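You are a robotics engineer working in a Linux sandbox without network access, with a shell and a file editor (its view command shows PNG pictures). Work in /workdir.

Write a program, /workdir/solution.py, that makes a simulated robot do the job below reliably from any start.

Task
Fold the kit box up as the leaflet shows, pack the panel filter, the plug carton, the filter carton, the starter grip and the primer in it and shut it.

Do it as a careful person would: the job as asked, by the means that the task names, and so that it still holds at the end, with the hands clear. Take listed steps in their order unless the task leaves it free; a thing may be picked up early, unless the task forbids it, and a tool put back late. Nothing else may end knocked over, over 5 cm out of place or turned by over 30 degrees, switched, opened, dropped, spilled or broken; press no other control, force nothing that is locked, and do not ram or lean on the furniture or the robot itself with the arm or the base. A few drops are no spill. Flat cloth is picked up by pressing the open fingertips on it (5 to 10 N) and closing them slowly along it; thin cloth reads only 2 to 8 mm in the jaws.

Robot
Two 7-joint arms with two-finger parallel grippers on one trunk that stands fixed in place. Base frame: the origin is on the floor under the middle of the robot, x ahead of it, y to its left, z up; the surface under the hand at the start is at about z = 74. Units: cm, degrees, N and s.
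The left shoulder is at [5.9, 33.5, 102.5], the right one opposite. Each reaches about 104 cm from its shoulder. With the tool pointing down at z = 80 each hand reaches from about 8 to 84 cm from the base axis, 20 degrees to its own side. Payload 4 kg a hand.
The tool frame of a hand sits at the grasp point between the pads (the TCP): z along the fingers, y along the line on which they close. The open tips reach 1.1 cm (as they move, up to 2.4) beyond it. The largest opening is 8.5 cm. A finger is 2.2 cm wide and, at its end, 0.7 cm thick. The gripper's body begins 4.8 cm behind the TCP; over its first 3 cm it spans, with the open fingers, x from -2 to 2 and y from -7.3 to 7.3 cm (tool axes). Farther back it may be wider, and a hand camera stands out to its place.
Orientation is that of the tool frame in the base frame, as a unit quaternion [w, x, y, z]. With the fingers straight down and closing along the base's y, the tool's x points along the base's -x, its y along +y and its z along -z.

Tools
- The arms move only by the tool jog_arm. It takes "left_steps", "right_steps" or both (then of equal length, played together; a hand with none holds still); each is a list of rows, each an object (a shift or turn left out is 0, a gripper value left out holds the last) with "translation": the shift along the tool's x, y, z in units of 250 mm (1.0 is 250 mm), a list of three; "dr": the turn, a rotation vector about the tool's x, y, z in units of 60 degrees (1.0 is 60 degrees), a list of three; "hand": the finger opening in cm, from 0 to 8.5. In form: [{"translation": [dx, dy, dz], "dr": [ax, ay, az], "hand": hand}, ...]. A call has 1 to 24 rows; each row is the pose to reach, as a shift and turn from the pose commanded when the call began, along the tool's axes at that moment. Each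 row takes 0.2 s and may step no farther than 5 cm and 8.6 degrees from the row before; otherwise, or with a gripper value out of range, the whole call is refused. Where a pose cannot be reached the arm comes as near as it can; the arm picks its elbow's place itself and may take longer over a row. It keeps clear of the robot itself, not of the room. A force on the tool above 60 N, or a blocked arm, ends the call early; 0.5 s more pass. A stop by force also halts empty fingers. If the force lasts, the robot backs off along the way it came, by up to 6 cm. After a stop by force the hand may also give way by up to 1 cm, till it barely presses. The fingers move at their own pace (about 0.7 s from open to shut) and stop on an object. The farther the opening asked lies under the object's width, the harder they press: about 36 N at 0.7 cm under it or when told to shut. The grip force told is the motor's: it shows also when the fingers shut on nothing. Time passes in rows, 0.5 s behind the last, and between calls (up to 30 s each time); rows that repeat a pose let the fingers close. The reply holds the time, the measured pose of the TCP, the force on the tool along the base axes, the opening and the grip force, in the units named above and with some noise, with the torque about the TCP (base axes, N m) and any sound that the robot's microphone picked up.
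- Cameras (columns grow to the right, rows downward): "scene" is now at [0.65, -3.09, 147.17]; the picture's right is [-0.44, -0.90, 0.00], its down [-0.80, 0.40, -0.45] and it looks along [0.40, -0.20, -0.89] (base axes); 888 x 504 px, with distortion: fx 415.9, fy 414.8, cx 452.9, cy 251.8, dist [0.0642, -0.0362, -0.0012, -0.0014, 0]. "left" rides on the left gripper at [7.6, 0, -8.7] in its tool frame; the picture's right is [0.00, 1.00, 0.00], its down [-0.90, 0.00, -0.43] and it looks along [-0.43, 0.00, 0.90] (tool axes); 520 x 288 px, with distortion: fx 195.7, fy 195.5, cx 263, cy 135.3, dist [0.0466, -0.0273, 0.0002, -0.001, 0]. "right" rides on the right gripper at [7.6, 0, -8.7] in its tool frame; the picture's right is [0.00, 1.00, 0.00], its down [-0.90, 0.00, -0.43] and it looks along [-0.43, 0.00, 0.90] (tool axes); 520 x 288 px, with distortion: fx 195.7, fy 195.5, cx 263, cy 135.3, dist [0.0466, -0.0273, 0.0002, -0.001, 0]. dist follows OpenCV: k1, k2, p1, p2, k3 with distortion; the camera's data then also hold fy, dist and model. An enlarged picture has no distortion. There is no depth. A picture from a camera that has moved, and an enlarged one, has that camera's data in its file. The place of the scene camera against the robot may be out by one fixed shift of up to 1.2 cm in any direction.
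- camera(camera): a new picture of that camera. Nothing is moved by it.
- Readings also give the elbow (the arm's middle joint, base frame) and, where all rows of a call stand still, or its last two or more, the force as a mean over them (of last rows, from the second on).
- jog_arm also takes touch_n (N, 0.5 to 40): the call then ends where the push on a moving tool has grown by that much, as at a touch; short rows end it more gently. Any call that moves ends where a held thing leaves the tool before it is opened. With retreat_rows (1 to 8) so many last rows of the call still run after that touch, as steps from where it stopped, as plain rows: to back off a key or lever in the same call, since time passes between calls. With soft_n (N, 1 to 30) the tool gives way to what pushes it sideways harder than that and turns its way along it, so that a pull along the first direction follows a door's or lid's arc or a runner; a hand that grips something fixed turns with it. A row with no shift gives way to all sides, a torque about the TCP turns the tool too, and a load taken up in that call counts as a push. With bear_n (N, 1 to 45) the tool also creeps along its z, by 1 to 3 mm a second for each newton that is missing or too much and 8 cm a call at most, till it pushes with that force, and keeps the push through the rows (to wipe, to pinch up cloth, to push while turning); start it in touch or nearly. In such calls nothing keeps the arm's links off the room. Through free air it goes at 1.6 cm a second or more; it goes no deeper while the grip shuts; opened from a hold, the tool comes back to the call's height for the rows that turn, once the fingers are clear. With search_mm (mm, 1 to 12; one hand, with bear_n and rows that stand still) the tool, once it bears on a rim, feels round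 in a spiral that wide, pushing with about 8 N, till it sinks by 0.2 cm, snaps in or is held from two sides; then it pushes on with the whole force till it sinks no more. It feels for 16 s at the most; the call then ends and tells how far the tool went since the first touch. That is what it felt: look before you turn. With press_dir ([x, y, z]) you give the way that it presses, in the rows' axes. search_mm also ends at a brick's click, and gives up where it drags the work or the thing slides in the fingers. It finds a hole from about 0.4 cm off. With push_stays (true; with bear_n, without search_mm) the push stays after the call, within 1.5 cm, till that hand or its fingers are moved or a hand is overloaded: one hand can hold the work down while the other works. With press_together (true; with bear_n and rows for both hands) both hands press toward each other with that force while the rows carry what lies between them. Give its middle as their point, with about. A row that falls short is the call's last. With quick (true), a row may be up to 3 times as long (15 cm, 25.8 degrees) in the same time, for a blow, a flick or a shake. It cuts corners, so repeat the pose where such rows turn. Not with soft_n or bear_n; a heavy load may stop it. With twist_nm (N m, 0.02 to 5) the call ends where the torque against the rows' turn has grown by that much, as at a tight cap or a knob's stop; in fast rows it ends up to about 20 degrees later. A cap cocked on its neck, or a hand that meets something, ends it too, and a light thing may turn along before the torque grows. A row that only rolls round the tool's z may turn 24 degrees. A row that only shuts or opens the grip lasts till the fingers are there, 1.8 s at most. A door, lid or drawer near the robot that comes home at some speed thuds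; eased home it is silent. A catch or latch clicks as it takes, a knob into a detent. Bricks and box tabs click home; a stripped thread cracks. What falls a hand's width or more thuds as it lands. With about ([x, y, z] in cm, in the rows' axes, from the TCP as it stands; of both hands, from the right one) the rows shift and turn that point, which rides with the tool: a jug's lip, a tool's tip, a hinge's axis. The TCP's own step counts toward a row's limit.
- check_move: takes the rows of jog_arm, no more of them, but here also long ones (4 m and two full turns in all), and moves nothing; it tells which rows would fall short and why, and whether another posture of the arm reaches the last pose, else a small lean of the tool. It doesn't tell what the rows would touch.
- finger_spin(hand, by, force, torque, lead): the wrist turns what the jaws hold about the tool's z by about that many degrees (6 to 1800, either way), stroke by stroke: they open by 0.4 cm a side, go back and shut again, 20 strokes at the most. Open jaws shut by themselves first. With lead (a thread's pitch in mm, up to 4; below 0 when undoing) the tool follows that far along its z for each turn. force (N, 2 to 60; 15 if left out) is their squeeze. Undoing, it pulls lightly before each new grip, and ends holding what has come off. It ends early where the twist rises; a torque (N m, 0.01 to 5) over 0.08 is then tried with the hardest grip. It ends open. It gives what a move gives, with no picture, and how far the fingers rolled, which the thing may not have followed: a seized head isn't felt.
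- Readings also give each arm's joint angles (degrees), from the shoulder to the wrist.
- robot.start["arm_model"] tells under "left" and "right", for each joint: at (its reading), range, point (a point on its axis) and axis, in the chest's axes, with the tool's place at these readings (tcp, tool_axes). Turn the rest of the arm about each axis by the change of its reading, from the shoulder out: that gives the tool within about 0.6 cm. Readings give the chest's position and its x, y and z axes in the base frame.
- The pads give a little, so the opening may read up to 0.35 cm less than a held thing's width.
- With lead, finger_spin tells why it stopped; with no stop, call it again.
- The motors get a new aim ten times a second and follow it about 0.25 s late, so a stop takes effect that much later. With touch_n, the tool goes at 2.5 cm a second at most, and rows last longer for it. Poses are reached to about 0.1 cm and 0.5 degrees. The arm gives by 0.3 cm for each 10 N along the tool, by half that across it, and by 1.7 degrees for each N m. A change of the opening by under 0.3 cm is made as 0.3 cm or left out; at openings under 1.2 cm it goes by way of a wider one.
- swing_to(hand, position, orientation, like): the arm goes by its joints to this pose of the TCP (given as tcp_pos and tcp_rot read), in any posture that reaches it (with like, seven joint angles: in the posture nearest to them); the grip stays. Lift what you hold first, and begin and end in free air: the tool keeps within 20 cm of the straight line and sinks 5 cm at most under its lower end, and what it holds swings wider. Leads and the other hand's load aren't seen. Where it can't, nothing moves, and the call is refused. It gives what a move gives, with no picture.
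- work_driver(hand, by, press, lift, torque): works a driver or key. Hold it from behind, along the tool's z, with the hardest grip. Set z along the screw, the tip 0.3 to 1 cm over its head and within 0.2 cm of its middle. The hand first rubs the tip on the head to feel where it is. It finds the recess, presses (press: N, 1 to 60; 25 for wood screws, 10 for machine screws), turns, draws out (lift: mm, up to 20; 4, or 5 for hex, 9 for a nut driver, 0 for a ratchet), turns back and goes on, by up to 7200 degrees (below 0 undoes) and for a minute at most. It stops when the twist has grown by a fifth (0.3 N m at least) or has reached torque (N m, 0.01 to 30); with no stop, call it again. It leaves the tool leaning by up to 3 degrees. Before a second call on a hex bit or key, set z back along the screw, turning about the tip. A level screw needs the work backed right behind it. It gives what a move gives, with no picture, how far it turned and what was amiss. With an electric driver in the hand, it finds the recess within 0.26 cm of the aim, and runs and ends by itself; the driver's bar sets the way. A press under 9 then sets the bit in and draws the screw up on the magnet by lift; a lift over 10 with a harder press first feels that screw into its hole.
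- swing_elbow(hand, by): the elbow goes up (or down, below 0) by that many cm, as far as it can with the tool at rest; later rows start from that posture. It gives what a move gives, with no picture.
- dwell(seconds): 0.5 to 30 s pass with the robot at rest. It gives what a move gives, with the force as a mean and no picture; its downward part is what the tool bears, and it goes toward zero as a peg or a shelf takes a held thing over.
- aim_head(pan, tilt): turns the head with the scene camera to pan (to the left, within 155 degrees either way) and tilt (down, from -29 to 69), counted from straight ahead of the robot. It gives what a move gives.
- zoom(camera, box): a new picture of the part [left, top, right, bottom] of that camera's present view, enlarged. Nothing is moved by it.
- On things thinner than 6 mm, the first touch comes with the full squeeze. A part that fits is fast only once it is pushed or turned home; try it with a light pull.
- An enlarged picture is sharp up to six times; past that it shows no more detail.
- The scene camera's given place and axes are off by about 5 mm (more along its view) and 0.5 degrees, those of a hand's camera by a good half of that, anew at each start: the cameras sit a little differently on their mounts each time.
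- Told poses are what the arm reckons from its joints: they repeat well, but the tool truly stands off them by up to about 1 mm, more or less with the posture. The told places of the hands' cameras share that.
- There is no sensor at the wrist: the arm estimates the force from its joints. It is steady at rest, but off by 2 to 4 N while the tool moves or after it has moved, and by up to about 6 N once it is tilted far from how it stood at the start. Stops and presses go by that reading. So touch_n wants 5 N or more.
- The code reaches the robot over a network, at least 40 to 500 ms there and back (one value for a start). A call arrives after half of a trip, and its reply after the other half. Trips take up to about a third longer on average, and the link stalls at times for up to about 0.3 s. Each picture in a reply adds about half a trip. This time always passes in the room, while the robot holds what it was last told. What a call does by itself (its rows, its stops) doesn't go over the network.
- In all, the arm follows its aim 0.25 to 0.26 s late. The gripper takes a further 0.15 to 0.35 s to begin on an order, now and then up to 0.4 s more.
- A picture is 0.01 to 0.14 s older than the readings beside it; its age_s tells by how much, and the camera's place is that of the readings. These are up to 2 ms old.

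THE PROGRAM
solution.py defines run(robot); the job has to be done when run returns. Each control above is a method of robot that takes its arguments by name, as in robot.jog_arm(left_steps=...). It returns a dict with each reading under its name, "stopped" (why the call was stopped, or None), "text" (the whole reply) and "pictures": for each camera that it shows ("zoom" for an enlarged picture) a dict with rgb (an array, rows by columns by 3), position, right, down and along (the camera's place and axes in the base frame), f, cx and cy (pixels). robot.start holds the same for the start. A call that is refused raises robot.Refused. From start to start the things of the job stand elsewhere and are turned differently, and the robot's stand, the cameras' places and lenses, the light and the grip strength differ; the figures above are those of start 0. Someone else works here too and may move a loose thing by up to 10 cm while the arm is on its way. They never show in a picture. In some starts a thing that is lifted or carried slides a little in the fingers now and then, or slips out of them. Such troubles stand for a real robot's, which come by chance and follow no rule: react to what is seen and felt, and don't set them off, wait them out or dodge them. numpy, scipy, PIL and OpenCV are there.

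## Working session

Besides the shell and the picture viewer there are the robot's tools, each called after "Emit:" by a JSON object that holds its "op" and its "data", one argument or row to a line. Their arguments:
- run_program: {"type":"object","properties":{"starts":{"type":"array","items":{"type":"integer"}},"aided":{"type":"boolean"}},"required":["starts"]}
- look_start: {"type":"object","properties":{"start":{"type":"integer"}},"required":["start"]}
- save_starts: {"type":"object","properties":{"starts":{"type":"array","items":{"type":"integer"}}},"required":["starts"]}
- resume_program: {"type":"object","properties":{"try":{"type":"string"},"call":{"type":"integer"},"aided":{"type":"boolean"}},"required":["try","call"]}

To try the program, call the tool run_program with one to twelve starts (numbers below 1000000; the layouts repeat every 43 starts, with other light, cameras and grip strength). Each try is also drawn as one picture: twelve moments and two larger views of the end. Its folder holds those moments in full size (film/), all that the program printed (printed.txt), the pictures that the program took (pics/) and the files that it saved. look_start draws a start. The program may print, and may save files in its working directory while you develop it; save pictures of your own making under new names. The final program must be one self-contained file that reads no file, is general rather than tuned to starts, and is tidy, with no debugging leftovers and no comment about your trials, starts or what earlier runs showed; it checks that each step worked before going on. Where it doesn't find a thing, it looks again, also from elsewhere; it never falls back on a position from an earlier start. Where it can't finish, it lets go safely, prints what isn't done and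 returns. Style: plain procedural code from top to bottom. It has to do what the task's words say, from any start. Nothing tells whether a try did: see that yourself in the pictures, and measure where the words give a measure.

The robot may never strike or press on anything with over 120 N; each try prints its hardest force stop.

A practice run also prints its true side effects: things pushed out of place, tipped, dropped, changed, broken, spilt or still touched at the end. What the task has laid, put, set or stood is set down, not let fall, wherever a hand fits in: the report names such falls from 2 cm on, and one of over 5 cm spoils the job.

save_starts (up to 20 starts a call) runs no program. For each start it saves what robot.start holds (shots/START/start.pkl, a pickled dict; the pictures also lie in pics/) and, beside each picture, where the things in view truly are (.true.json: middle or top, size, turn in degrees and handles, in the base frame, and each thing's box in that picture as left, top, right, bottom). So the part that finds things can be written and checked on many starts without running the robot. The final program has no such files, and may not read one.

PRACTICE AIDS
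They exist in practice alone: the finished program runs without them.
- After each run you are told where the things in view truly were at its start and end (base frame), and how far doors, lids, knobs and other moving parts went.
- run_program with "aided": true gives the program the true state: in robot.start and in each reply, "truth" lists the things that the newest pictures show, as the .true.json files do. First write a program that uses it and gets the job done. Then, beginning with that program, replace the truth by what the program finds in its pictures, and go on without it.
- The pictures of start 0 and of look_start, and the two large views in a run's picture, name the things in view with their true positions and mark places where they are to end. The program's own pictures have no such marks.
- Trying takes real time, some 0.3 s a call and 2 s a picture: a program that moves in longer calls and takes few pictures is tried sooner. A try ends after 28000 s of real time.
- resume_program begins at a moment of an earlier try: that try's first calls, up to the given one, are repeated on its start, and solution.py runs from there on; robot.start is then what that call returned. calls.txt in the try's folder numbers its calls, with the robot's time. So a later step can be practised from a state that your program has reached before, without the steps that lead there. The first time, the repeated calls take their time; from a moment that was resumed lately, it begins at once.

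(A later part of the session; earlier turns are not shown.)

Emit:
{"op": "run_program", "data": {
  "starts": [86,88,91,93,94,96,101,103],
  "aided": true
}}

```text
start 86: the program ran to its end; ended at 816 s after 402 calls; force stops 0; side effects: none; picture: runs/080_start86/film.png
truly, at the start (base frame, cm): kit box middle [55.0, -4.2, 74.1], turned -87.0 degrees; panel filter middle [71.6, 16.7, 75.0], turned -123.0 degrees; kit box inside top [55.1, -4.2, 74.3], turned -87.0 degrees; plug carton middle [31.6, 13.5, 75.1], turned -118.0 degrees; filter carton middle [60.3, -26.3, 75.1], turned -30.0 degrees; starter grip middle [36.2, -39.3, 74.9], turned 13.0 degrees; primer middle [56.4, 20.5, 75.1], turned -22.0 degrees; kit box left side middle [54.2, 7.9, 74.1], turned to 0.0 degrees (shut 90.0, open 0.0); kit box left front ear middle [44.5, 7.3, 74.1], turned to -0.0 degrees (shut 90.0, open 0.0); kit box left back ear middle [63.8, 8.5, 74.1], turned to 0.0 degrees (shut 90.0, open 0.0); kit box right side middle [55.7, -16.3, 74.1], turned to 0.0 degrees (shut 90.0, open 0.0); kit box right front ear middle [46.0, -16.9, 74.1], turned to -0.0 degrees (shut 90.0, open 0.0); kit box front wall middle [45.3, -4.8, 74.1], turned to -0.0 degrees (shut 90.0, open 0.0); kit box right back ear middle [65.2, -15.7, 74.1], turned to 0.0 degrees (shut 90.0, open 0.0); kit box back wall middle [64.6, -3.6, 74.1], turned to -0.0 degrees (shut 90.0, open 0.0); kit box wall top middle [42.6, -4.9, 74.1], turned to -0.0 degrees (shut 90.0, open 0.0)
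truly, at the end (base frame, cm): kit box middle [43.3, -4.0, 74.1], turned -103.0 degrees; kit box inside top [43.5, -4.0, 74.3], turned -103.0 degrees; kit box right side middle [41.1, -13.4, 76.6], turned to 89.4 degrees (shut 90.0, open 0.0); kit box right lid wing middle [41.6, -13.0, 77.1], turned to 90.0 degrees (shut 90.0, open 0.0); kit box left side middle [45.5, 5.5, 76.6], turned to 89.4 degrees (shut 90.0, open 0.0); kit box left lid wing middle [45.9, 4.9, 77.1], turned to 89.1 degrees (shut 90.0, open 0.0); kit box left front ear middle [38.2, 4.2, 76.6], turned to 89.6 degrees (shut 90.0, open 0.0); kit box right front ear middle [35.1, -9.0, 76.6], turned to 89.6 degrees (shut 90.0, open 0.0); kit box right back ear middle [48.4, -12.3, 76.6], turned to 89.7 degrees (shut 90.0, open 0.0); kit box left back ear middle [51.6, 1.2, 76.6], turned to 89.7 degrees (shut 90.0, open 0.0); kit box wall top middle [36.7, -2.4, 79.1], turned to 75.9 degrees (shut 90.0, open 0.0); kit box lid middle [44.0, -4.1, 78.9], turned to 93.5 degrees (shut 90.0, open 0.0); kit box inner wall middle [37.0, -2.5, 76.8], turned to 103.1 degrees (shut 90.0, open 0.0); kit box lid flap middle [37.5, -2.6, 76.8], turned to 86.3 degrees (shut 90.0, open 0.0); kit box front wall middle [36.3, -2.3, 76.6], turned to 89.6 degrees (shut 90.0, open 0.0); kit box back wall middle [50.4, -5.6, 76.6], turned to 87.5 degrees (shut 90.0, open 0.0)
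truly, parts that move: kit box left side turns from 90 (shut) to 0 (open) degrees: 0 at the start, 0 to 149.8 on the way, 89.4 at the end; kit box left front ear turns from 90 (shut) to 0 (open) degrees: -0 at the start, -37.8 to 159.5 on the way, 89.6 at the end; kit box left back ear turns from 90 (shut) to 0 (open) degrees: 0 at the start, -37.7 to 157 on the way, 89.7 at the end; kit box right side turns from 90 (shut) to 0 (open) degrees: 0 at the start, 0 to 150.5 on the way, 89.4 at the end; kit box right front ear turns from 90 (shut) to 0 (open) degrees: -0 at the start, -40.3 to 157.2 on the way, 89.6 at the end; kit box front wall turns from 90 (shut) to 0 (open) degrees: -0 at the start, -0.1 to 90.8 on the way, 89.6 at the end; kit box right back ear turns from 90 (shut) to 0 (open) degrees: 0 at the start, -40.2 to 154.4 on the way, 89.7 at the end; kit box back wall turns from 90 (shut) to 0 (open) degrees: -0 at the start, -0.1 to 90.5 on the way, 87.5 at the end
307 Trouble on the way to pack the filter carton: the filter carton slipped out of the hand.
402 The kit box is folded, packed and shut.
402 end t=813

start 88: the program ran to its end; ended at 858 s after 402 calls; force stops 0; side effects: none; picture: runs/080_start88/film.png
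truly, at the start (base frame, cm): kit box middle [54.0, 11.9, 74.1], turned -84.0 degrees; panel filter middle [49.1, 41.2, 75.0], turned 125.0 degrees; kit box inside top [54.1, 11.9, 74.3], turned -84.0 degrees; plug carton middle [34.1, 39.3, 75.1], turned -94.0 degrees; filter carton middle [62.7, -11.9, 75.1], turned 114.0 degrees; starter grip middle [44.2, -11.7, 74.9], turned -49.0 degrees; primer middle [66.0, 34.6, 75.1], turned -49.0 degrees; kit box right front ear middle [45.4, -1.1, 74.1], turned to -0.0 degrees (shut 90.0, open 0.0); kit box inner wall middle [38.9, 10.4, 74.1], turned to -0.0 degrees (shut 90.0, open 0.0); kit box wall top middle [41.6, 10.7, 74.1], turned to -0.0 degrees (shut 90.0, open 0.0); kit box front wall middle [44.4, 11.0, 74.1], turned to -0.0 degrees (shut 90.0, open 0.0); kit box right side middle [55.1, -0.2, 74.1], turned to 0.0 degrees (shut 90.0, open 0.0); kit box left front ear middle [43.1, 23.0, 74.1], turned to -0.0 degrees (shut 90.0, open 0.0); kit box left side middle [52.8, 24.0, 74.1], turned to 0.0 degrees (shut 90.0, open 0.0); kit box left back ear middle [62.3, 24.9, 74.1], turned to 0.0 degrees (shut 90.0, open 0.0); kit box right back ear middle [64.7, 0.8, 74.1], turned to 0.0 degrees (shut 90.0, open 0.0)
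truly, at the end (base frame, cm): kit box middle [45.0, 13.9, 74.1], turned -83.0 degrees; panel filter middle [43.0, 18.6, 75.3], turned -173.0 degrees; kit box inside top [45.2, 14.0, 74.3], turned -83.0 degrees; plug carton middle [49.1, 10.5, 75.4], turned -83.0 degrees; filter carton middle [44.4, 8.0, 75.4], turned 8.0 degrees; starter grip middle [43.6, 12.9, 75.2], turned -173.0 degrees; primer middle [48.5, 19.3, 75.4], turned -42.0 degrees; kit box left side middle [43.8, 23.5, 76.6], turned to 89.6 degrees (shut 90.0, open 0.0); kit box left lid wing middle [44.3, 23.1, 77.0], turned to 89.2 degrees (shut 90.0, open 0.0); kit box right side middle [46.3, 4.3, 76.6], turned to 89.6 degrees (shut 90.0, open 0.0); kit box right lid wing middle [46.7, 4.9, 77.0], turned to 90.5 degrees (shut 90.0, open 0.0); kit box right front ear middle [39.1, 6.4, 76.6], turned to 89.6 degrees (shut 90.0, open 0.0); kit box left front ear middle [37.4, 19.7, 76.6], turned to 89.6 degrees (shut 90.0, open 0.0); kit box left back ear middle [50.9, 21.7, 76.6], turned to 89.7 degrees (shut 90.0, open 0.0); kit box right back ear middle [52.7, 8.0, 76.6], turned to 89.8 degrees (shut 90.0, open 0.0); kit box wall top middle [38.3, 13.1, 79.1], turned to 75.6 degrees (shut 90.0, open 0.0)
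truly, parts that move: kit box right front ear turns from 90 (shut) to 0 (open) degrees: -0 at the start, -40.9 to 156.8 on the way, 89.6 at the end; kit box inner wall turns from 90 (shut) to 0 (open) degrees: -0 at the start, -0 to 139.6 on the way, 103.3 at the end; kit box wall top turns from 90 (shut) to 0 (open) degrees: -0 at the start, -0 to 79.6 on the way, 75.6 at the end; kit box front wall turns from 90 (shut) to 0 (open) degrees: -0 at the start, -0 to 90.7 on the way, 89.6 at the end; kit box right side turns from 90 (shut) to 0 (open) degrees: 0 at the start, 0 to 150.7 on the way, 89.6 at the end; kit box left front ear turns from 90 (shut) to 0 (open) degrees: -0 at the start, -48.6 to 156.5 on the way, 89.6 at the end; kit box left side turns from 90 (shut) to 0 (open) degrees: 0 at the start, 0 to 152.9 on the way, 89.6 at the end; kit box left back ear turns from 90 (shut) to 0 (open) degrees: 0 at the start, -48.6 to 156.4 on the way, 89.7 at the end
402 The kit box is folded, packed and shut.
402 end t=856

start 91: the program ran to its end; ended at 854 s after 437 calls; force stops 0; side effects: none; picture: runs/080_start91/film.png
truly, at the start (base frame, cm): kit box middle [47.2, 8.2, 74.1], turned -81.0 degrees; panel filter middle [50.3, 31.0, 75.0], turned 139.0 degrees; kit box inside top [47.4, 8.2, 74.3], turned -81.0 degrees; plug carton middle [41.3, 30.8, 75.1], turned -113.0 degrees; filter carton middle [47.8, -18.4, 75.1], turned -59.0 degrees; starter grip middle [43.0, -29.0, 74.9], turned -49.0 degrees; primer middle [32.8, 34.6, 75.1], turned -155.0 degrees; kit box right side middle [49.2, -3.8, 74.1], turned to 0.0 degrees (shut 90.0, open 0.0); kit box right back ear middle [58.6, -2.3, 74.1], turned to 0.0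 degrees (shut 90.0, open 0.0); kit box right front ear middle [39.5, -5.3, 74.1], turned to -0.0 degrees (shut 90.0, open 0.0); kit box left back ear middle [54.8, 21.6, 74.1], turned to 0.0 degrees (shut 90.0, open 0.0); kit box left side middle [45.3, 20.1, 74.1], turned to 0.0 degrees (shut 90.0, open 0.0); kit box right lid wing middle [67.8, 0.3, 74.1], turned to 0.0 degrees (shut 90.0, open 0.0); kit box left lid wing middle [64.3, 22.1, 74.1], turned to 0.0 degrees (shut 90.0, open 0.0); leaflet middle [75.8, -31.0, 87.3], turned -89.0 degrees; kit box back wall middle [56.7, 9.7, 74.1], turned to -0.0 degrees (shut 90.0, open 0.0)
truly, at the end (base frame, cm): kit box middle [45.3, 9.9, 74.1], turned -77.0 degrees; panel filter middle [42.7, 14.3, 75.3], turned -168.0 degrees; kit box inside top [45.5, 9.9, 74.3], turned -77.0 degrees; plug carton middle [49.7, 7.1, 75.4], turned -77.0 degrees; filter carton middle [45.3, 3.8, 75.4], turned -167.0 degrees; starter grip middle [43.9, 8.7, 75.2], turned -168.0 degrees; primer middle [48.0, 15.5, 75.4], turned -141.0 degrees; kit box left side middle [43.2, 19.3, 76.6], turned to 89.6 degrees (shut 90.0, open 0.0); kit box left lid wing middle [43.8, 18.8, 76.9], turned to 94.7 degrees (shut 90.0, open 0.0); kit box right side middle [47.4, 0.5, 76.6], turned to 89.6 degrees (shut 90.0, open 0.0); kit box right lid wing middle [47.8, 1.0, 76.9], turned to 90.1 degrees (shut 90.0, open 0.0); kit box right front ear middle [40.1, 1.8, 76.6], turned to 89.6 degrees (shut 90.0, open 0.0); kit box left front ear middle [37.2, 15.0, 76.6], turned to 89.6 degrees (shut 90.0, open 0.0); kit box left back ear middle [50.5, 18.1, 76.6], turned to 89.8 degrees (shut 90.0, open 0.0); kit box right back ear middle [53.5,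 4.7, 76.6], turned to 89.8 degrees (shut 90.0, open 0.0); kit box wall top middle [38.6, 8.4, 79.1], turned to 75.6 degrees (shut 90.0, open 0.0)
truly, parts that move: kit box right side turns from 90 (shut) to 0 (open) degrees: 0 at the start, 0 to 149.1 on the way, 89.6 at the end; kit box right back ear turns from 90 (shut) to 0 (open) degrees: 0 at the start, -35.1 to 157 on the way, 89.8 at the end; kit box right front ear turns from 90 (shut) to 0 (open) degrees: -0 at the start, -35.1 to 157.2 on the way, 89.6 at the end; kit box left back ear turns from 90 (shut) to 0 (open) degrees: 0 at the start, -46.8 to 155.3 on the way, 89.8 at the end; kit box left side turns from 90 (shut) to 0 (open) degrees: 0 at the start, 0 to 152.3 on the way, 89.6 at the end; kit box right lid wing turns from 90 (shut) to 0 (open) degrees: 0 at the start, 0 to 172 on the way, 90.1 at the end; kit box left lid wing turns from 90 (shut) to 0 (open) degrees: 0 at the start, 0 to 172 on the way, 94.7 at the end; kit box back wall turns from 90 (shut) to 0 (open) degrees: -0 at the start, -0 to 90.5 on the way, 86.6 at the end
340 Trouble on the way to pack the filter carton: the filter carton is not in the hand.
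437 The kit box is folded, packed and shut.
437 end t=852

start 93: the program ran to its end; ended at 832 s after 438 calls; force stops 0; side effects: none; picture: runs/080_start93/film.png
truly, at the start (base frame, cm): kit box middle [47.8, 11.4, 74.1], turned -113.0 degrees; panel filter middle [62.1, 30.5, 75.0], turned -18.0 degrees; kit box inside top [47.9, 11.4, 74.3], turned -113.0 degrees; plug carton middle [27.4, 30.2, 75.1], turned -47.0 degrees; filter carton middle [49.0, -20.1, 75.1], turned 110.0 degrees; starter grip middle [35.3, -14.4, 74.9], turned 111.0 degrees; primer middle [51.1, 30.3, 75.1], turned 153.0 degrees; kit box right side middle [43.0, 0.3, 74.1], turned to 0.0 degrees (shut 90.0, open 0.0); kit box right front ear middle [34.1, 4.1, 74.1], turned to -0.0 degrees (shut 90.0, open 0.0); kit box right back ear middle [51.8, -3.5, 74.1], turned to 0.0 degrees (shut 90.0, open 0.0); kit box left front ear middle [43.6, 26.4, 74.1], turned to -0.0 degrees (shut 90.0, open 0.0); kit box front wall middle [38.9, 15.2, 74.1], turned to -0.0 degrees (shut 90.0, open 0.0); kit box wall top middle [36.4, 16.3, 74.1], turned to -0.0 degrees (shut 90.0, open 0.0); kit box inner wall middle [33.8, 17.4, 74.1], turned to -0.0 degrees (shut 90.0, open 0.0); kit box left side middle [52.5, 22.6, 74.1], turned to 0.0 degrees (shut 90.0, open 0.0); kit box back wall middle [56.6, 7.6, 74.1], turned to -0.0 degrees (shut 90.0, open 0.0)
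truly, at the end (base frame, cm): kit box middle [44.2, 12.2, 74.1], turned -99.0 degrees; panel filter middle [43.7, 17.3, 75.3], turned -9.0 degrees; kit box inside top [44.4, 12.1, 74.3], turned -99.0 degrees; plug carton middle [47.3, 8.0, 75.4], turned -99.0 degrees; filter carton middle [42.0, 6.7, 75.4], turned -9.0 degrees; starter grip middle [42.8, 11.6, 75.2], turned -9.0 degrees; primer middle [49.0, 16.6, 75.4], turned 144.0 degrees; kit box left side middle [45.8, 21.7, 76.6], turned to 89.6 degrees (shut 90.0, open 0.0); kit box left lid wing middle [46.2, 21.2, 77.0], turned to 89.2 degrees (shut 90.0, open 0.0); kit box right side middle [42.7, 2.6, 76.6], turned to 89.6 degrees (shut 90.0, open 0.0); kit box right lid wing middle [43.2, 3.0, 77.0], turned to 89.2 degrees (shut 90.0, open 0.0); kit box right front ear middle [36.4, 6.6, 76.6], turned to 89.6 degrees (shut 90.0, open 0.0); kit box left back ear middle [52.1, 17.9, 76.6], turned to 89.8 degrees (shut 90.0, open 0.0); kit box right back ear middle [49.9, 4.2, 76.6], turned to 89.8 degrees (shut 90.0, open 0.0); kit box wall top middle [37.5, 13.2, 79.1], turned to 75.1 degrees (shut 90.0, open 0.0); kit box lid middle [44.9, 12.0, 78.8], turned to 94.3 degrees (shut 90.0, open 0.0)
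truly, parts that move: kit box right side turns from 90 (shut) to 0 (open) degrees: 0 at the start, 0 to 150.6 on the way, 89.6 at the end; kit box right front ear turns from 90 (shut) to 0 (open) degrees: -0 at the start, -40.5 to 157.7 on the way, 89.6 at the end; kit box right back ear turns from 90 (shut) to 0 (open) degrees: 0 at the start, -40.4 to 155 on the way, 89.8 at the end; kit box left front ear turns from 90 (shut) to 0 (open) degrees: -0 at the start, -37.7 to 156.6 on the way, 89.6 at the end; kit box front wall turns from 90 (shut) to 0 (open) degrees: -0 at the start, -0 to 91.8 on the way, 89.6 at the end; kit box wall top turns from 90 (shut) to 0 (open) degrees: -0 at the start, -0 to 80.2 on the way, 75.1 at the end; kit box inner wall turns from 90 (shut) to 0 (open) degrees: -0 at the start, -0 to 140.7 on the way, 103.8 at the end; kit box left side turns from 90 (shut) to 0 (open) degrees: 0 at the start, 0 to 149.8 on the way, 89.6 at the end
309 Trouble on the way to pack the panel filter: the panel filter is not in the hand.
438 The kit box is folded, packed and shut.
438 end t=830

start 94: the program ran to its end; ended at 847 s after 418 calls; force stops 0; side effects: none; picture: runs/080_start94/film.png
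truly, at the start (base frame, cm): kit box middle [51.6, 1.3, 74.1], turned -98.0 degrees; panel filter middle [33.4, 17.4, 75.0], turned -75.0 degrees; kit box inside top [51.8, 1.3, 74.3], turned -98.0 degrees; plug carton middle [41.3, 29.6, 75.1], turned 160.0 degrees; filter carton middle [39.1, -18.4, 75.1], turned -40.0 degrees; starter grip middle [50.2, -21.3, 74.9], turned 74.0 degrees; primer middle [70.9, 31.8, 75.1], turned -144.0 degrees; kit box right side middle [49.9, -10.7, 74.1], turned to 0.0 degrees (shut 90.0, open 0.0); kit box right back ear middle [59.4, -12.0, 74.1], turned to 0.0 degrees (shut 90.0, open 0.0); kit box left front ear middle [43.6, 14.6, 74.1], turned to -0.0 degrees (shut 90.0, open 0.0); kit box right front ear middle [40.3, -9.4, 74.1], turned to -0.0 degrees (shut 90.0, open 0.0); kit box left side middle [53.2, 13.3, 74.1], turned to 0.0 degrees (shut 90.0, open 0.0); kit box right lid wing middle [68.9, -12.3, 74.1], turned to 0.0 degrees (shut 90.0, open 0.0); kit box back wall middle [61.1, 0.0, 74.1], turned to -0.0 degrees (shut 90.0, open 0.0); kit box left back ear middle [62.7, 12.0, 74.1], turned to 0.0 degrees (shut 90.0, open 0.0); kit box front wall middle [42.0, 2.6, 74.1], turned to -0.0 degrees (shut 90.0, open 0.0)
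truly, at the end (base frame, cm): kit box middle [44.4, -2.0, 74.1], turned -102.0 degrees; kit box inside top [44.5, -2.0, 74.3], turned -102.0 degrees; kit box right side middle [42.4, -11.5, 76.6], turned to 89.5 degrees (shut 90.0, open 0.0); kit box right lid wing middle [43.0, -11.1, 77.0], turned to 89.4 degrees (shut 90.0, open 0.0); kit box left side middle [46.3, 7.5, 76.6], turned to 89.5 degrees (shut 90.0, open 0.0); kit box left lid wing middle [46.7, 7.0, 77.0], turned to 88.9 degrees (shut 90.0, open 0.0); kit box right front ear middle [36.3, -7.2, 76.6], turned to 89.6 degrees (shut 90.0, open 0.0); kit box right back ear middle [49.7, -10.1, 76.6], turned to 89.8 degrees (shut 90.0, open 0.0); kit box left back ear middle [52.5, 3.4, 76.6], turned to 89.7 degrees (shut 90.0, open 0.0); kit box wall top middle [37.7, -0.6, 79.1], turned to 75.4 degrees (shut 90.0, open 0.0); kit box lid middle [45.1, -2.1, 78.8], turned to 94.2 degrees (shut 90.0, open 0.0); kit box inner wall middle [38.0, -0.7, 76.8], turned to 103.5 degrees (shut 90.0, open 0.0); kit box front wall middle [37.3, -0.5, 76.6], turned to 89.6 degrees (shut 90.0, open 0.0); kit box lid flap middle [38.5, -0.8, 76.6], turned to 85.5 degrees (shut 90.0, open 0.0); kit box back wall middle [51.5, -3.4, 76.6], turned to 87.5 degrees (shut 90.0, open 0.0)
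truly, parts that move: kit box right side turns from 90 (shut) to 0 (open) degrees: 0 at the start, 0 to 152.9 on the way, 89.5 at the end; kit box right back ear turns from 90 (shut) to 0 (open) degrees: 0 at the start, -48.8 to 156 on the way, 89.8 at the end; kit box left front ear turns from 90 (shut) to 0 (open) degrees: -0 at the start, -34.2 to 157.8 on the way, 89.6 at the end; kit box right front ear turns from 90 (shut) to 0 (open) degrees: -0 at the start, -48.8 to 157.1 on the way, 89.6 at the end; kit box left side turns from 90 (shut) to 0 (open) degrees: 0 at the start, 0 to 148.8 on the way, 89.5 at the end; kit box right lid wing turns from 90 (shut) to 0 (open) degrees: 0 at the start, 0 to 170.8 on the way, 89.4 at the end; kit box back wall turns from 90 (shut) to 0 (open) degrees: -0 at the start, -0.3 to 90.5 on the way, 87.5 at the end; kit box left back ear turns from 90 (shut) to 0 (open) degrees: 0 at the start, -34.1 to 157.7 on the way, 89.7 at the end
418 The kit box is folded, packed and shut.
418 end t=844

start 96: the program ran to its end; ended at 896 s after 416 calls; force stops 0; side effects: none; picture: runs/080_start96/film.png
truly, at the start (base frame, cm): kit box middle [48.0, 0.8, 74.1], turned -106.0 degrees; panel filter middle [47.4, 31.4, 75.0], turned 40.0 degrees; kit box inside top [48.2, 0.8, 74.3], turned -106.0 degrees; plug carton middle [33.7, 25.1, 75.1], turned -148.0 degrees; filter carton middle [34.2, -16.8, 75.1], turned -175.0 degrees; starter grip middle [41.3, -28.7, 74.9], turned -166.0 degrees; primer middle [73.4, 16.4, 75.1], turned 166.0 degrees; kit box right back ear middle [54.0, -13.4, 74.1], turned to 0.0 degrees (shut 90.0, open 0.0); kit box right side middle [44.7, -10.8, 74.1],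 turned to 0.0 degrees (shut 90.0, open 0.0); kit box right lid wing middle [63.3, -15.0, 74.1], turned to 0.0 degrees (shut 90.0, open 0.0); kit box left front ear middle [41.9, 15.1, 74.1], turned to -0.0 degrees (shut 90.0, open 0.0); kit box left side middle [51.3, 12.5, 74.1], turned to 0.0 degrees (shut 90.0, open 0.0); kit box right front ear middle [35.4, -8.2, 74.1], turned to -0.0 degrees (shut 90.0, open 0.0); kit box back wall middle [57.3, -1.8, 74.1], turned to -0.0 degrees (shut 90.0, open 0.0); kit box left back ear middle [60.5, 9.9, 74.1], turned to 0.0 degrees (shut 90.0, open 0.0); kit box lid middle [66.1, -4.3, 74.1], turned to -0.0 degrees (shut 90.0, open 0.0)
truly, at the end (base frame, cm): kit box middle [44.2, -2.0, 74.1], turned -102.0 degrees; kit box inside top [44.3, -2.1, 74.3], turned -102.0 degrees; kit box right side middle [42.2, -11.5, 76.6], turned to 89.5 degrees (shut 90.0, open 0.0); kit box right lid wing middle [42.8, -11.1, 77.0], turned to 90.2 degrees (shut 90.0, open 0.0); kit box left side middle [46.2, 7.4, 76.6], turned to 89.5 degrees (shut 90.0, open 0.0); kit box left lid wing middle [46.5, 6.9, 77.0], turned to 89.3 degrees (shut 90.0, open 0.0); kit box right front ear middle [36.1, -7.2, 76.6], turned to 89.6 degrees (shut 90.0, open 0.0); kit box right back ear middle [49.4, -10.2, 76.6], turned to 89.8 degrees (shut 90.0, open 0.0); kit box left back ear middle [52.3, 3.3, 76.6], turned to 89.8 degrees (shut 90.0, open 0.0); kit box wall top middle [37.5, -0.6, 79.1], turned to 74.7 degrees (shut 90.0, open 0.0); kit box lid middle [44.9, -2.2, 78.8], turned to 94.3 degrees (shut 90.0, open 0.0); kit box inner wall middle [37.8, -0.7, 76.8], turned to 104.2 degrees (shut 90.0, open 0.0); kit box front wall middle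 [37.2, -0.6, 76.6], turned to 89.7 degrees (shut 90.0, open 0.0); kit box lid flap middle [38.3, -0.8, 76.6], turned to 85.5 degrees (shut 90.0, open 0.0); kit box back wall middle [51.3, -3.5, 76.6], turned to 87.5 degrees (shut 90.0, open 0.0)
truly, parts that move: kit box right back ear turns from 90 (shut) to 0 (open) degrees: 0 at the start, -41.2 to 154.3 on the way, 89.8 at the end; kit box right side turns from 90 (shut) to 0 (open) degrees: 0 at the start, 0 to 150.7 on the way, 89.5 at the end; kit box right lid wing turns from 90 (shut) to 0 (open) degrees: 0 at the start, 0 to 171.4 on the way, 90.2 at the end; kit box left front ear turns from 90 (shut) to 0 (open) degrees: -0 at the start, -35 to 157.7 on the way, 89.6 at the end; kit box left side turns from 90 (shut) to 0 (open) degrees: 0 at the start, 0 to 149.1 on the way, 89.5 at the end; kit box right front ear turns from 90 (shut) to 0 (open) degrees: -0 at the start, -41.3 to 156.2 on the way, 89.6 at the end; kit box back wall turns from 90 (shut) to 0 (open) degrees: -0 at the start, -0 to 90.5 on the way, 87.5 at the end; kit box left back ear turns from 90 (shut) to 0 (open) degrees: 0 at the start, -35 to 157 on the way, 89.8 at the end
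416 The kit box is folded, packed and shut.
416 end t=894

start 101: the program ran to its end; ended at 970 s after 448 calls; force stops 0; side effects: none; picture: runs/080_start101/film.png
truly, at the start (base frame, cm): kit box middle [50.6, 5.1, 74.1], turned -83.0 degrees; panel filter middle [57.7, 34.3, 75.0], turned -54.0 degrees; kit box inside top [50.8, 5.1, 74.3], turned -83.0 degrees; plug carton middle [43.0, 24.7, 75.1], turned 172.0 degrees; filter carton middle [39.7, -20.2, 75.1], turned -86.0 degrees; starter grip middle [47.6, -35.5, 74.9], turned -176.0 degrees; primer middle [70.9, 36.2, 75.1], turned 173.0 degrees; kit box right front ear middle [42.3, -8.1, 74.1], turned to -0.0 degrees (shut 90.0, open 0.0); kit box right side middle [52.0, -7.0, 74.1], turned to 0.0 degrees (shut 90.0, open 0.0); kit box front wall middle [41.1, 4.0, 74.1], turned to -0.0 degrees (shut 90.0, open 0.0); kit box left back ear middle [58.8, 18.2, 74.1], turned to 0.0 degrees (shut 90.0, open 0.0); kit box wall top middle [38.3, 3.6, 74.1], turned to -0.0 degrees (shut 90.0, open 0.0); kit box inner wall middle [35.6, 3.3, 74.1], turned to -0.0 degrees (shut 90.0, open 0.0); kit box left side middle [49.3, 17.1, 74.1], turned to 0.0 degrees (shut 90.0, open 0.0); kit box right back ear middle [61.5, -5.8, 74.1], turned to 0.0 degrees (shut 90.0, open 0.0); kit box left lid wing middle [68.3, 18.2, 74.1], turned to 0.0 degrees (shut 90.0, open 0.0)
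truly, at the end (base frame, cm): kit box middle [46.3, 6.2, 74.1], turned -83.0 degrees; panel filter middle [44.4, 11.0, 75.3], turned 6.0 degrees; kit box inside top [46.5, 6.2, 74.3], turned -83.0 degrees; plug carton middle [50.6, 3.1, 75.4], turned 96.0 degrees; filter carton middle [45.6, 0.3, 75.4], turned -173.0 degrees; starter grip middle [44.9, 5.2, 75.2], turned -173.0 degrees; primer middle [49.8, 11.6, 75.4], turned 178.0 degrees; kit box left side middle [45.2, 15.8, 76.6], turned to 89.6 degrees (shut 90.0, open 0.0); kit box right side middle [47.5, -3.4, 76.6], turned to 89.6 degrees (shut 90.0, open 0.0); kit box left lid wing middle [45.7, 15.2, 77.0], turned to 95.7 degrees (shut 90.0, open 0.0); kit box right lid wing middle [47.9, -2.9, 77.0], turned to 89.8 degrees (shut 90.0, open 0.0); kit box right front ear middle [40.3, -1.3, 76.6], turned to 89.6 degrees (shut 90.0, open 0.0); kit box left front ear middle [38.7, 12.1, 76.6], turned to 89.6 degrees (shut 90.0, open 0.0); kit box left back ear middle [52.3, 13.9, 76.6], turned to 89.7 degrees (shut 90.0, open 0.0); kit box right back ear middle [53.9, 0.1, 76.6], turned to 89.8 degrees (shut 90.0, open 0.0); kit box wall top middle [39.5, 5.4, 79.1], turned to 75.8 degrees (shut 90.0, open 0.0)
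truly, parts that move: kit box right front ear turns from 90 (shut) to 0 (open) degrees: -0 at the start, -41.8 to 157 on the way, 89.6 at the end; kit box right side turns from 90 (shut) to 0 (open) degrees: 0 at the start, 0 to 150.9 on the way, 89.6 at the end; kit box front wall turns from 90 (shut) to 0 (open) degrees: -0 at the start, -0 to 90.8 on the way, 89.6 at the end; kit box left back ear turns from 90 (shut) to 0 (open) degrees: 0 at the start, -44.9 to 154.8 on the way, 89.7 at the end; kit box wall top turns from 90 (shut) to 0 (open) degrees: -0 at the start, -0 to 80.5 on the way, 75.8 at the end; kit box inner wall turns from 90 (shut) to 0 (open) degrees: -0 at the start, -0 to 140.3 on the way, 103.1 at the end; kit box left side turns from 90 (shut) to 0 (open) degrees: 0 at the start, 0 to 151.8 on the way, 89.6 at the end; kit box right back ear turns from 90 (shut) to 0 (open) degrees: 0 at the start, -41.8 to 156.2 on the way, 89.8 at the end
351 Trouble on the way to pack the filter carton: the filter carton is not in the hand.
448 The kit box is folded, packed and shut.
448 end t=968

start 103: the program ran to its end; ended at 924 s after 476 calls; force stops 1, the hardest at 64 N; side effects: none; picture: runs/080_start103/film.png
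truly, at the start (base frame, cm): kit box middle [53.1, 10.1, 74.1], turned -109.0 degrees; panel filter middle [38.3, -9.4, 75.0], turned -29.0 degrees; kit box inside top [53.3, 10.1, 74.3], turned -109.0 degrees; plug carton middle [72.1, 25.9, 75.1], turned -93.0 degrees; filter carton middle [54.0, -25.7, 75.1], turned -153.0 degrees; starter grip middle [48.9, -11.8, 74.9], turned -92.0 degrees; primer middle [57.8, 31.8, 75.1], turned -180.0 degrees; kit box left front ear middle [47.8, 24.7, 74.1], turned to -0.0 degrees (shut 90.0, open 0.0); kit box left side middle [57.0, 21.6, 74.1], turned to 0.0 degrees (shut 90.0, open 0.0); kit box front wall middle [44.0, 13.2, 74.1], turned to -0.0 degrees (shut 90.0, open 0.0); kit box wall top middle [41.4, 14.1, 74.1], turned to -0.0 degrees (shut 90.0, open 0.0); kit box inner wall middle [38.8, 14.9, 74.1], turned to -0.0 degrees (shut 90.0, open 0.0); kit box left back ear middle [66.1, 18.5, 74.1], turned to 0.0 degrees (shut 90.0, open 0.0); kit box back wall middle [62.3, 7.0, 74.1], turned to -0.0 degrees (shut 90.0, open 0.0); kit box right front ear middle [40.0, 1.8, 74.1], turned to -0.0 degrees (shut 90.0, open 0.0); kit box right side middle [49.3, -1.4, 74.1], turned to 0.0 degrees (shut 90.0, open 0.0)
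truly, at the end (base frame, cm): kit box middle [44.0, 8.2, 74.1], turned -100.0 degrees; panel filter middle [43.5, 13.4, 75.3], turned -10.0 degrees; kit box inside top [44.1, 8.1, 74.3], turned -100.0 degrees; plug carton middle [46.9, 3.9, 75.4], turned -100.0 degrees; filter carton middle [41.6, 2.8, 75.4], turned 170.0 degrees; starter grip middle [42.2, 7.7, 75.2], turned 170.0 degrees; primer middle [48.8, 12.5, 75.4], turned 174.0 degrees; kit box right side middle [42.3, -1.4, 76.6], turned to 88.5 degrees (shut 90.0, open 0.0); kit box wall top middle [37.2, 9.4, 79.1], turned to 74.2 degrees (shut 90.0, open 0.0); kit box inner wall middle [37.6, 9.3, 76.8], turned to 104.7 degrees (shut 90.0, open 0.0); kit box front wall middle [36.9, 9.4, 76.6], turned to 89.7 degrees (shut 90.0, open 0.0); kit box right back ear middle [49.8, 0.1, 76.7], turned to 83.5 degrees (shut 90.0, open 0.0); kit box back wall middle [53.0, 6.6, 75.6], turned to 35.2 degrees (shut 90.0, open 0.0); kit box right lid wing middle [57.9, -3.6, 82.5], turned to 90.0 degrees (shut 90.0, open 0.0); kit box left side middle [45.7, 17.7, 76.6], turned to 88.5 degrees (shut 90.0, open 0.0); kit box left back ear middle [52.2, 13.8, 76.7], turned to 83.5 degrees (shut 90.0, open 0.0)
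truly, parts that move: kit box left front ear turns from 90 (shut) to 0 (open) degrees: -0 at the start, -31.2 to 157 on the way, 89.8 at the end; kit box left side turns from 90 (shut) to 0 (open) degrees: 0 at the start, 0 to 148.1 on the way, 88.5 at the end; kit box front wall turns from 90 (shut) to 0 (open) degrees: -0 at the start, -0.1 to 91.8 on the way, 89.7 at the end; kit box wall top turns from 90 (shut) to 0 (open) degrees: -0 at the start, -0 to 79.8 on the way, 74.2 at the end; kit box inner wall turns from 90 (shut) to 0 (open) degrees: -0 at the start, -0 to 143.6 on the way, 104.7 at the end; kit box left back ear turns from 90 (shut) to 0 (open) degrees: 0 at the start, -31.1 to 156.2 on the way, 83.5 at the end; kit box back wall turns from 90 (shut) to 0 (open) degrees: -0 at the start, -0.1 to 36.1 on the way, 35.2 at the end; kit box right front ear turns from 90 (shut) to 0 (open) degrees: -0 at the start, -37.9 to 157.3 on the way, 89.6 at the end
188 Trouble on the way to roll the front wall in: stopped in row 4 (right hand): the force on the tool passed its limit at 64 N (the readings are from after the stop); the commanded pose is now the measured one.
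444 Trouble on the way to shut the lid: a pose is out of reach.
448 Trouble letting go: a pose is out of reach.
451 Trouble on the way to shut the lid: a pose is out of reach.
455 Trouble letting go: a pose is out of reach.
458 Trouble on the way to shut the lid: a pose is out of reach.
462 Trouble letting go: a pose is out of reach.
465 Trouble on the way to shut the lid: a pose is out of reach.
469 Trouble letting go: a pose is out of reach.
472 Trouble on the way to shut the lid: a pose is out of reach.
476 Trouble letting go: a pose is out of reach.
476 Not done: shut the lid.
476 end t=924
```

```bash
cd /workdir; for d in runs/080_*; do echo "$d $(grep PACKED $d/log.txt | sed 's/.*PACKED //; s/\(.\)[a-z]* \(.\)[a-z]* /\1\2 /; s/True //' | tr '\n' ' ')"; done; grep -h "pack/put\|put/grip" runs/080_*/log.txt | grep -o "F\[.*\]" | tr -d 'F[],' | awk '{m=sqrt($1*$1+$2*$2+$3*$3); if(m>7) print}' | head
```

```text
runs/080_start101 pf [-5.0, -1.6, 89.6] pc [3.5, 3.7, 180.0] fc [5.9, -1.6, 270.1] sg [0.9, -1.7, 269.0] pT [-4.9, 3.8, 82.5] 
runs/080_start103 pf [-5.2, -1.6, 91.1] pc [3.7, 3.6, 180.9] fc [5.9, -1.6, 89.3] sg [0.8, -1.9, 272.2] pT [-5.0, 3.8, 103.8] 
runs/080_start86 pf [-5.1, -1.7, 90.6] pc [3.6, 3.6, 180.3] fc [5.8, -1.5, 89.4] sg [0.9, -1.8, 449.4] pT [-5.0, 3.8, 103.3] 
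runs/080_start88 pf [-5.1, -1.6, 270.5] pc [3.7, 3.4, 180.3] fc [6.0, -1.5, 270.2] sg [0.9, -1.8, 272.4] pT [-5.0, 3.8, 84.3] 
runs/080_start91 pf [-5.0, -1.7, 90.1] pc [3.6, 3.6, 180.0] fc [6.2, -1.6, 89.6] sg [0.9, -1.8, 271.5] pT [-5.0, 3.6, 82.8] 
runs/080_start93 pf [-5.0, -1.7, 271.3] pc [3.5, 3.6, 180.0] fc [5.8, -1.6, 89.9] sg [0.8, -1.6, 448.3] pT [-5.0, 3.7, 104.1] 
runs/080_start94 pf [-5.2, -1.7, 269.7] pc [3.6, 3.7, 180.7] fc [5.8, -1.7, 270.5] sg [0.8, -1.7, 451.6] pT [-5.0, 3.9, 99.4] 
runs/080_start96 pf [-5.1, -1.7, 269.9] pc [3.6, 3.6, 180.3] fc [5.8, -1.5, 89.8] sg [0.8, -1.6, 268.0] pT [-5.1, 3.7, 104.0] 
-1.0 1.0 7.0
```

```bash
cd /workdir; awk '$1>=425 && $1<=458' runs/080_start103/log.txt | cut -c1-220; awk '$1>=395 && $1<=458' runs/080_start103/joints.txt | sed 's/\.0//g' | cut -c1-230
```

```text
425 LOC [44.0, 8.3, -100.2] err[-0.0, 0.1, 0.1] yaw-0.2 | rs=88 ls=88 rfe=90 lbe=84 rbe=84 wt=74 lw=90 rw=90 iw=105
425 GRASP primer ('left', [57.6, 32.0, 76.9], 178, [0.0, 0.0, -1.0], 2.3, 4.1)
426    . pick/travel l[-25.8, 9.3, 9.8] F[1.0, -1.0, 0.0] w8.51/0
427 GRASP primer ('left', [57.6, 31.8, 76.9], 177, [0.0, 0.0, -1.0], 2.3, 4.1)
428    . pick/travel l[-25.5, 9.3, 8.8] F[0.0, -1.0, 0.0] w4.07/0
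429    . pack/pick l[-25.6, 9.2, 5.5] F[0.0, -0.0, 2.0] w4.07/0
430    . pack/pick l[-25.5, 9.2, 0.7] F[1.0, -1.0, -2.0] w4.07/0
431    . pick/grip l[-25.6, 9.2, 0.5] F[2.0, -2.0, 1.0] w2.26/10
432    . pack/pick l[-25.6, 9.3, 3.4] F[0.0, -0.0, -1.0] w2.26/9
433 HELD primer True [0.3, -0.0, 0.0] 0
434 LOC [44.0, 8.3, -100.2] err[-0.0, 0.1, 0.1] yaw-0.2 | lw=90 ls=88 lbe=84 rs=88 bw=35 rbe=84 wt=74 rw=90
435    . put/carry_to l[-5.0, 3.8, 6.6] F[1.0, -2.0, 1.0] w2.26/10
436    . pack/put l[-5.1, 3.7, 3.7] F[0.0, -1.0, -0.0] w2.26/10
437   TXT stopped in row 9 (left hand): the force on the tool changed by as much as was asked; the commanded pose now lies on the row's line, as far along as the tool got
437    . pack/put l[-5.0, 3.8, 0.8] F[1.0, -1.0, 0.0] w2.26/10
438    . put/grip l[-5.0, 3.8, 0.9] F[1.0, -1.0, -0.0] w2.96/0
439    . pack/put l[-5.0, 3.9, 13.3] F[1.0, -1.0, -1.0] w8.51/0
441    . pack/park l[-24.0, -6.0, 17.0] F[1.0, -2.0, -1.0] w8.51/0
441 PACKED primer True [-5.0, 3.8, 103.8]
441 === STEP 12 shut the lid t=854
442    . shut_lid/park l[-24.0, -6.0, 17.0] F[1.0, -2.0, -1.0] w8.51/0 r[24.0, -6.0, 17.0] F[1.0, 2.0, -1.0] w8.51/0
443 LOC [43.9, 8.3, -100.2] err[-0.1, 0.1, 0.1] yaw-0.2 | rs=88 ls=88 rbe=84 lbe=84 wt=74 rw=90 lw=90 iw=105 fw=90
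444   TXT right hand out of reach, approached as far as the arm can: row 23 (row 23: joint 4 at its end (1 is at the shoulder); short by 0.7 cm and 4.0 degrees)
444    . steady_tray/travel r[7.1, -6.8, 10.2] F[-1.0, 4.0, 2.0] w0.0/31
444 PRINT Trouble on the way to shut the lid: a pose is out of reach.
445    . stow/park l[-43.5, -10.9, 19.9] F[1.0, -2.0, -1.0] w8.51/0
446   TXT right hand out of reach, approached as far as the arm can: row 2 (row 2: joint 4 at its end (1 is at the shoulder); short by 1.1 cm and 2.0 degrees)
446    . stow/park r[9.9, -5.9, 10.7] F[-2.0, 2.0, 2.0] w0.0/30
447   TXT right hand out of reach, approached as far as the arm can: row 1
448   TXT right hand out of reach, approached as far as the arm can: row 1 (row 1: joint 4 at its end (1 is at the shoulder); short by 2.1 cm and 0.0 degrees)
448    . work_through/let_go r[10.3, -6.0, 11.5] F[-2.0, 4.0, 1.0] w0.0/31
448 PRINT Trouble letting go: a pose is out of reach.
448 === STEP 12 shut the lid t=869
449    . shut_lid/park l[-24.0, -5.9, 17.0] F[1.0, -1.0, -1.0] w8.51/0 r[24.0, -6.1, 15.6] F[0.0, 3.0, -0.0] w0.0/30
450 LOC [43.9, 8.3, -100.2] err[-0.1, 0.1, 0.1] yaw-0.2 | ls=88 rs=88 lbe=84 rbe=84 wt=74 lw=90 rw=90 iw=105 fw=90
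451   TXT right hand out of reach, approached as far as the arm can: row 11 (row 11: joint 4 at its end (1 is at the shoulder); short by 0.7 cm and 2.0 degrees)
451    . steady_tray/travel r[7.1, -6.9, 10.2] F[-0.0, 4.0, 2.0] w0.0/30
451 PRINT Trouble on the way to shut the lid: a pose is out of reach.
452    . stow/park l[-43.6, -10.9, 20.0] F[1.0, -1.0, -1.0] w8.51/0
453   TXT right hand out of reach, approached as far as the arm can: row 2 (row 2: joint 4 at its end (1 is at the shoulder); short by 1.1 cm and 2.0 degrees)
453    . stow/park r[9.9, -6.0, 10.7] F[-2.0, 4.0, -0.0] w0.0/31
454   TXT right hand out of reach, approached as far as the arm can: row 1
455   TXT right hand out of reach, approached as far as the arm can: row 1 (row 1: joint 4 at its end (1 is at the shoulder); short by 2.1 cm and 0.0 degrees)
455    . work_through/let_go r[10.3, -6.1, 11.5] F[-2.0, 3.0, 1.0] w0.0/30
455 PRINT Trouble letting go: a pose is out of reach.
455 === STEP 12 shut the lid t=882
456    . shut_lid/park l[-23.9, -5.9, 17.0] F[1.0, -1.0, 0.0] w8.51/0 r[24.1, -6.0, 15.6] F[1.0, 3.0, 0.0] w0.0/31
457 LOC [43.9, 8.2, -100.2] err[-0.1, 0.0, 0.1] yaw-0.2 | rs=88 ls=88 rbe=84 lbe=84 wt=74 lw=90 rw=90 iw=105 fw=90
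458   TXT right hand out of reach, approached as far as the arm can: row 11 (row 11: joint 4 at its end (1 is at the shoulder); short by 0.6 cm and 2.0 degrees)
458    . steady_tray/travel r[7.0, -6.9, 10.3] F[-1.0, 4.0, 2.0] w0.0/31
458 PRINT Trouble on the way to shut the lid: a pose is out of reach.
395 pack/pick r [54, -26, 82] h153 j[9, 39, 1, 97, -0, 44, 18] e[32, -29, 135]
396 pack/pick r [54, -26, 77] h153 j[9, 44, 1, 99, 0, 37, 18] e[35, -29, 133]
397 pick/grip r [54, -26, 77] h153 j[9, 44, 1, 99, 0, 37, 18] e[35, -29, 133]
398 pack/pick r [54, -26, 80] h153 j[9, 41, 1, 98, 0, 41, 18] e[33, -29, 134]
401 put/carry_to r [41, 3, 83] h190 j[54, 40, 14, 92, -12, 49, -46] e[22, -11, 135]
402 pack/put r [41, 3, 80] h190 j[54, 43, 13, 94, -13, 45, -45] e[24, -10, 133]
403 pack/put r [41, 3, 77] h190 j[53, 46, 13, 94, -13, 42, -45] e[24, -9, 132]
404 put/grip r [41, 3, 77] h190 j[53, 46, 13, 94, -13, 42, -45] e[24, -9, 132]
405 pack/put r [41, 3, 88] h190 j[55, 36, 15, 89, -10, 56, -47] e[21, -13, 136]
407 pack/park r [34, -14, 92] h190 j[49, 13, 17, 118, -4, 49, -39] e[13, -26, 143]
409 pick/travel r [49, -12, 85] h92 j[22, 36, -7, 96, 5, 48, 58] e[29, -24, 137]
411 pick/travel r [49, -12, 85] h92 j[22, 36, -6, 96, 5, 49, 57] e[29, -24, 137]
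412 pack/pick r [49, -12, 82] h92 j[22, 38, -6, 98, 5, 43, 57] e[30, -24, 135]
413 pack/pick r [49, -12, 77] h92 j[22, 44, -6, 100, 6, 37, 56] e[33, -22, 133]
414 pick/grip r [49, -12, 77] h92 j[22, 44, -6, 100, 6, 37, 56] e[33, -22, 133]
415 pack/pick r [49, -12, 80] h92 j[22, 40, -6, 99, 6, 41, 56] e[31, -23, 134]
418 put/carry_to r [42, 8, 83] h190 j[60, 45, 21, 83, -18, 55, -44] e[21, -7, 132]
419 pack/put r [42, 8, 80] h190 j[60, 47, 20, 85, -19, 52, -44] e[22, -6, 131]
420 pack/put r [42, 8, 77] h190 j[60, 50, 20, 85, -21, 48, -42] e[23, -5, 129]
421 put/grip r [42, 8, 77] h190 j[60, 50, 20, 85, -21, 48, -42] e[23, -5, 129]
422 pack/put r [42, 8, 88] h190 j[61, 41, 23, 80, -17, 62, -45] e[20, -9, 134]
424 pack/park r [34, -14, 92] h190 j[56, 13, 26, 119, -8, 49, -35] e[12, -25, 143]
426 pick/travel l [58, 32, 85] h178 j[-9, 41, -17, 87, 14, 54, -10] e[33, 38, 134]
428 pick/travel l [58, 32, 85] h177 j[-9, 41, -17, 88, 14, 53, -10] e[33, 38, 134]
429 pack/pick l [58, 32, 82] h177 j[-9, 44, -18, 89, 16, 50, -11] e[35, 38, 133]
430 pack/pick l [58, 32, 77] h177 j[-8, 48, -16, 91, 17, 43, -12] e[37, 38, 131]
431 pick/grip l [58, 32, 77] h177 j[-8, 48, -16, 91, 17, 43, -12] e[37, 38, 131]
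432 pack/pick l [58, 32, 80] h177 j[-9, 46, -17, 90, 16, 47, -11] e[36, 38, 132]
435 put/carry_to l [49, 12, 83] h170 j[13, 38, -19, 98, 16, 46, -29] e[32, 28, 135]
436 pack/put l [49, 13, 80] h170 j[14, 41, -18, 99, 17, 42, -30] e[33, 27, 134]
437 pack/put l [49, 13, 77] h170 j[15, 44, -16, 100, 18, 38, -31] e[34, 26, 133]
438 put/grip l [49, 13, 77] h170 j[15, 44, -16, 100, 18, 38, -31] e[34, 26, 133]
439 pack/put l [49, 12, 88] h170 j[13, 34, -20, 95, 13, 54, -27] e[29, 28, 138]
441 pack/park l [42, 33, 92] h170 j[-16, 18, -20, 112, 7, 51, 3] e[18, 37, 143]
442 shut_lid/park l [42, 33, 92] h170 j[-15, 18, -19, 112, 8, 52, 2] e[18, 37, 143] r [34, -14, 92] h190 j[55, 14, 26, 118, -8, 50, -34] e[12, -25, 143]
444 steady_tray/travel r [35, 1, 86] h267 j[-4, 71, -85, 145, -50, -73, -61] e[45, -37, 117]
445 stow/park l [41, 53, 95] h170 j[-41, 20, -15, 102, 6, 59, 34] e[16, 43, 142]
446 stow/park r [35, -2, 86] h262 j[-11, 65, -85, 145, -54, -63, -54] e[43, -41, 121]
448 work_through/let_go r [35, -2, 87] h262 j[-12, 61, -85, 145, -56, -59, -54] e[42, -42, 123]
449 shut_lid/park l [42, 33, 92] h170 j[-16, 18, -20, 112, 8, 51, 2] e[18, 37, 143] r [34, -14, 92] h250 j[-20, 49, -93, 116, -128, -75, 17] e[35, -45, 130]
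451 steady_tray/travel r [35, 1, 86] h270 j[-4, 71, -85, 145, -50, -72, -64] e[45, -37, 117]
452 stow/park l [41, 53, 95] h170 j[-42, 20, -15, 102, 6, 59, 34] e[16, 43, 142]
453 stow/park r [35, -2, 86] h265 j[-11, 65, -85, 145, -54, -62, -56] e[43, -42, 121]
455 work_through/let_go r [35, -2, 87] h265 j[-12, 61, -85, 145, -56, -59, -57] e[42, -42, 123]
456 shut_lid/park l [42, 33, 92] h170 j[-16, 18, -20, 112, 8, 51, 2] e[18, 37, 143] r [34, -14, 92] h250 j[-20, 50, -93, 116, -128, -76, 18] e[36, -45, 130]
458 steady_tray/travel r [35, 1, 86] h270 j[-4, 71, -85, 145, -50, -72, -65] e[45, -37, 117]
```

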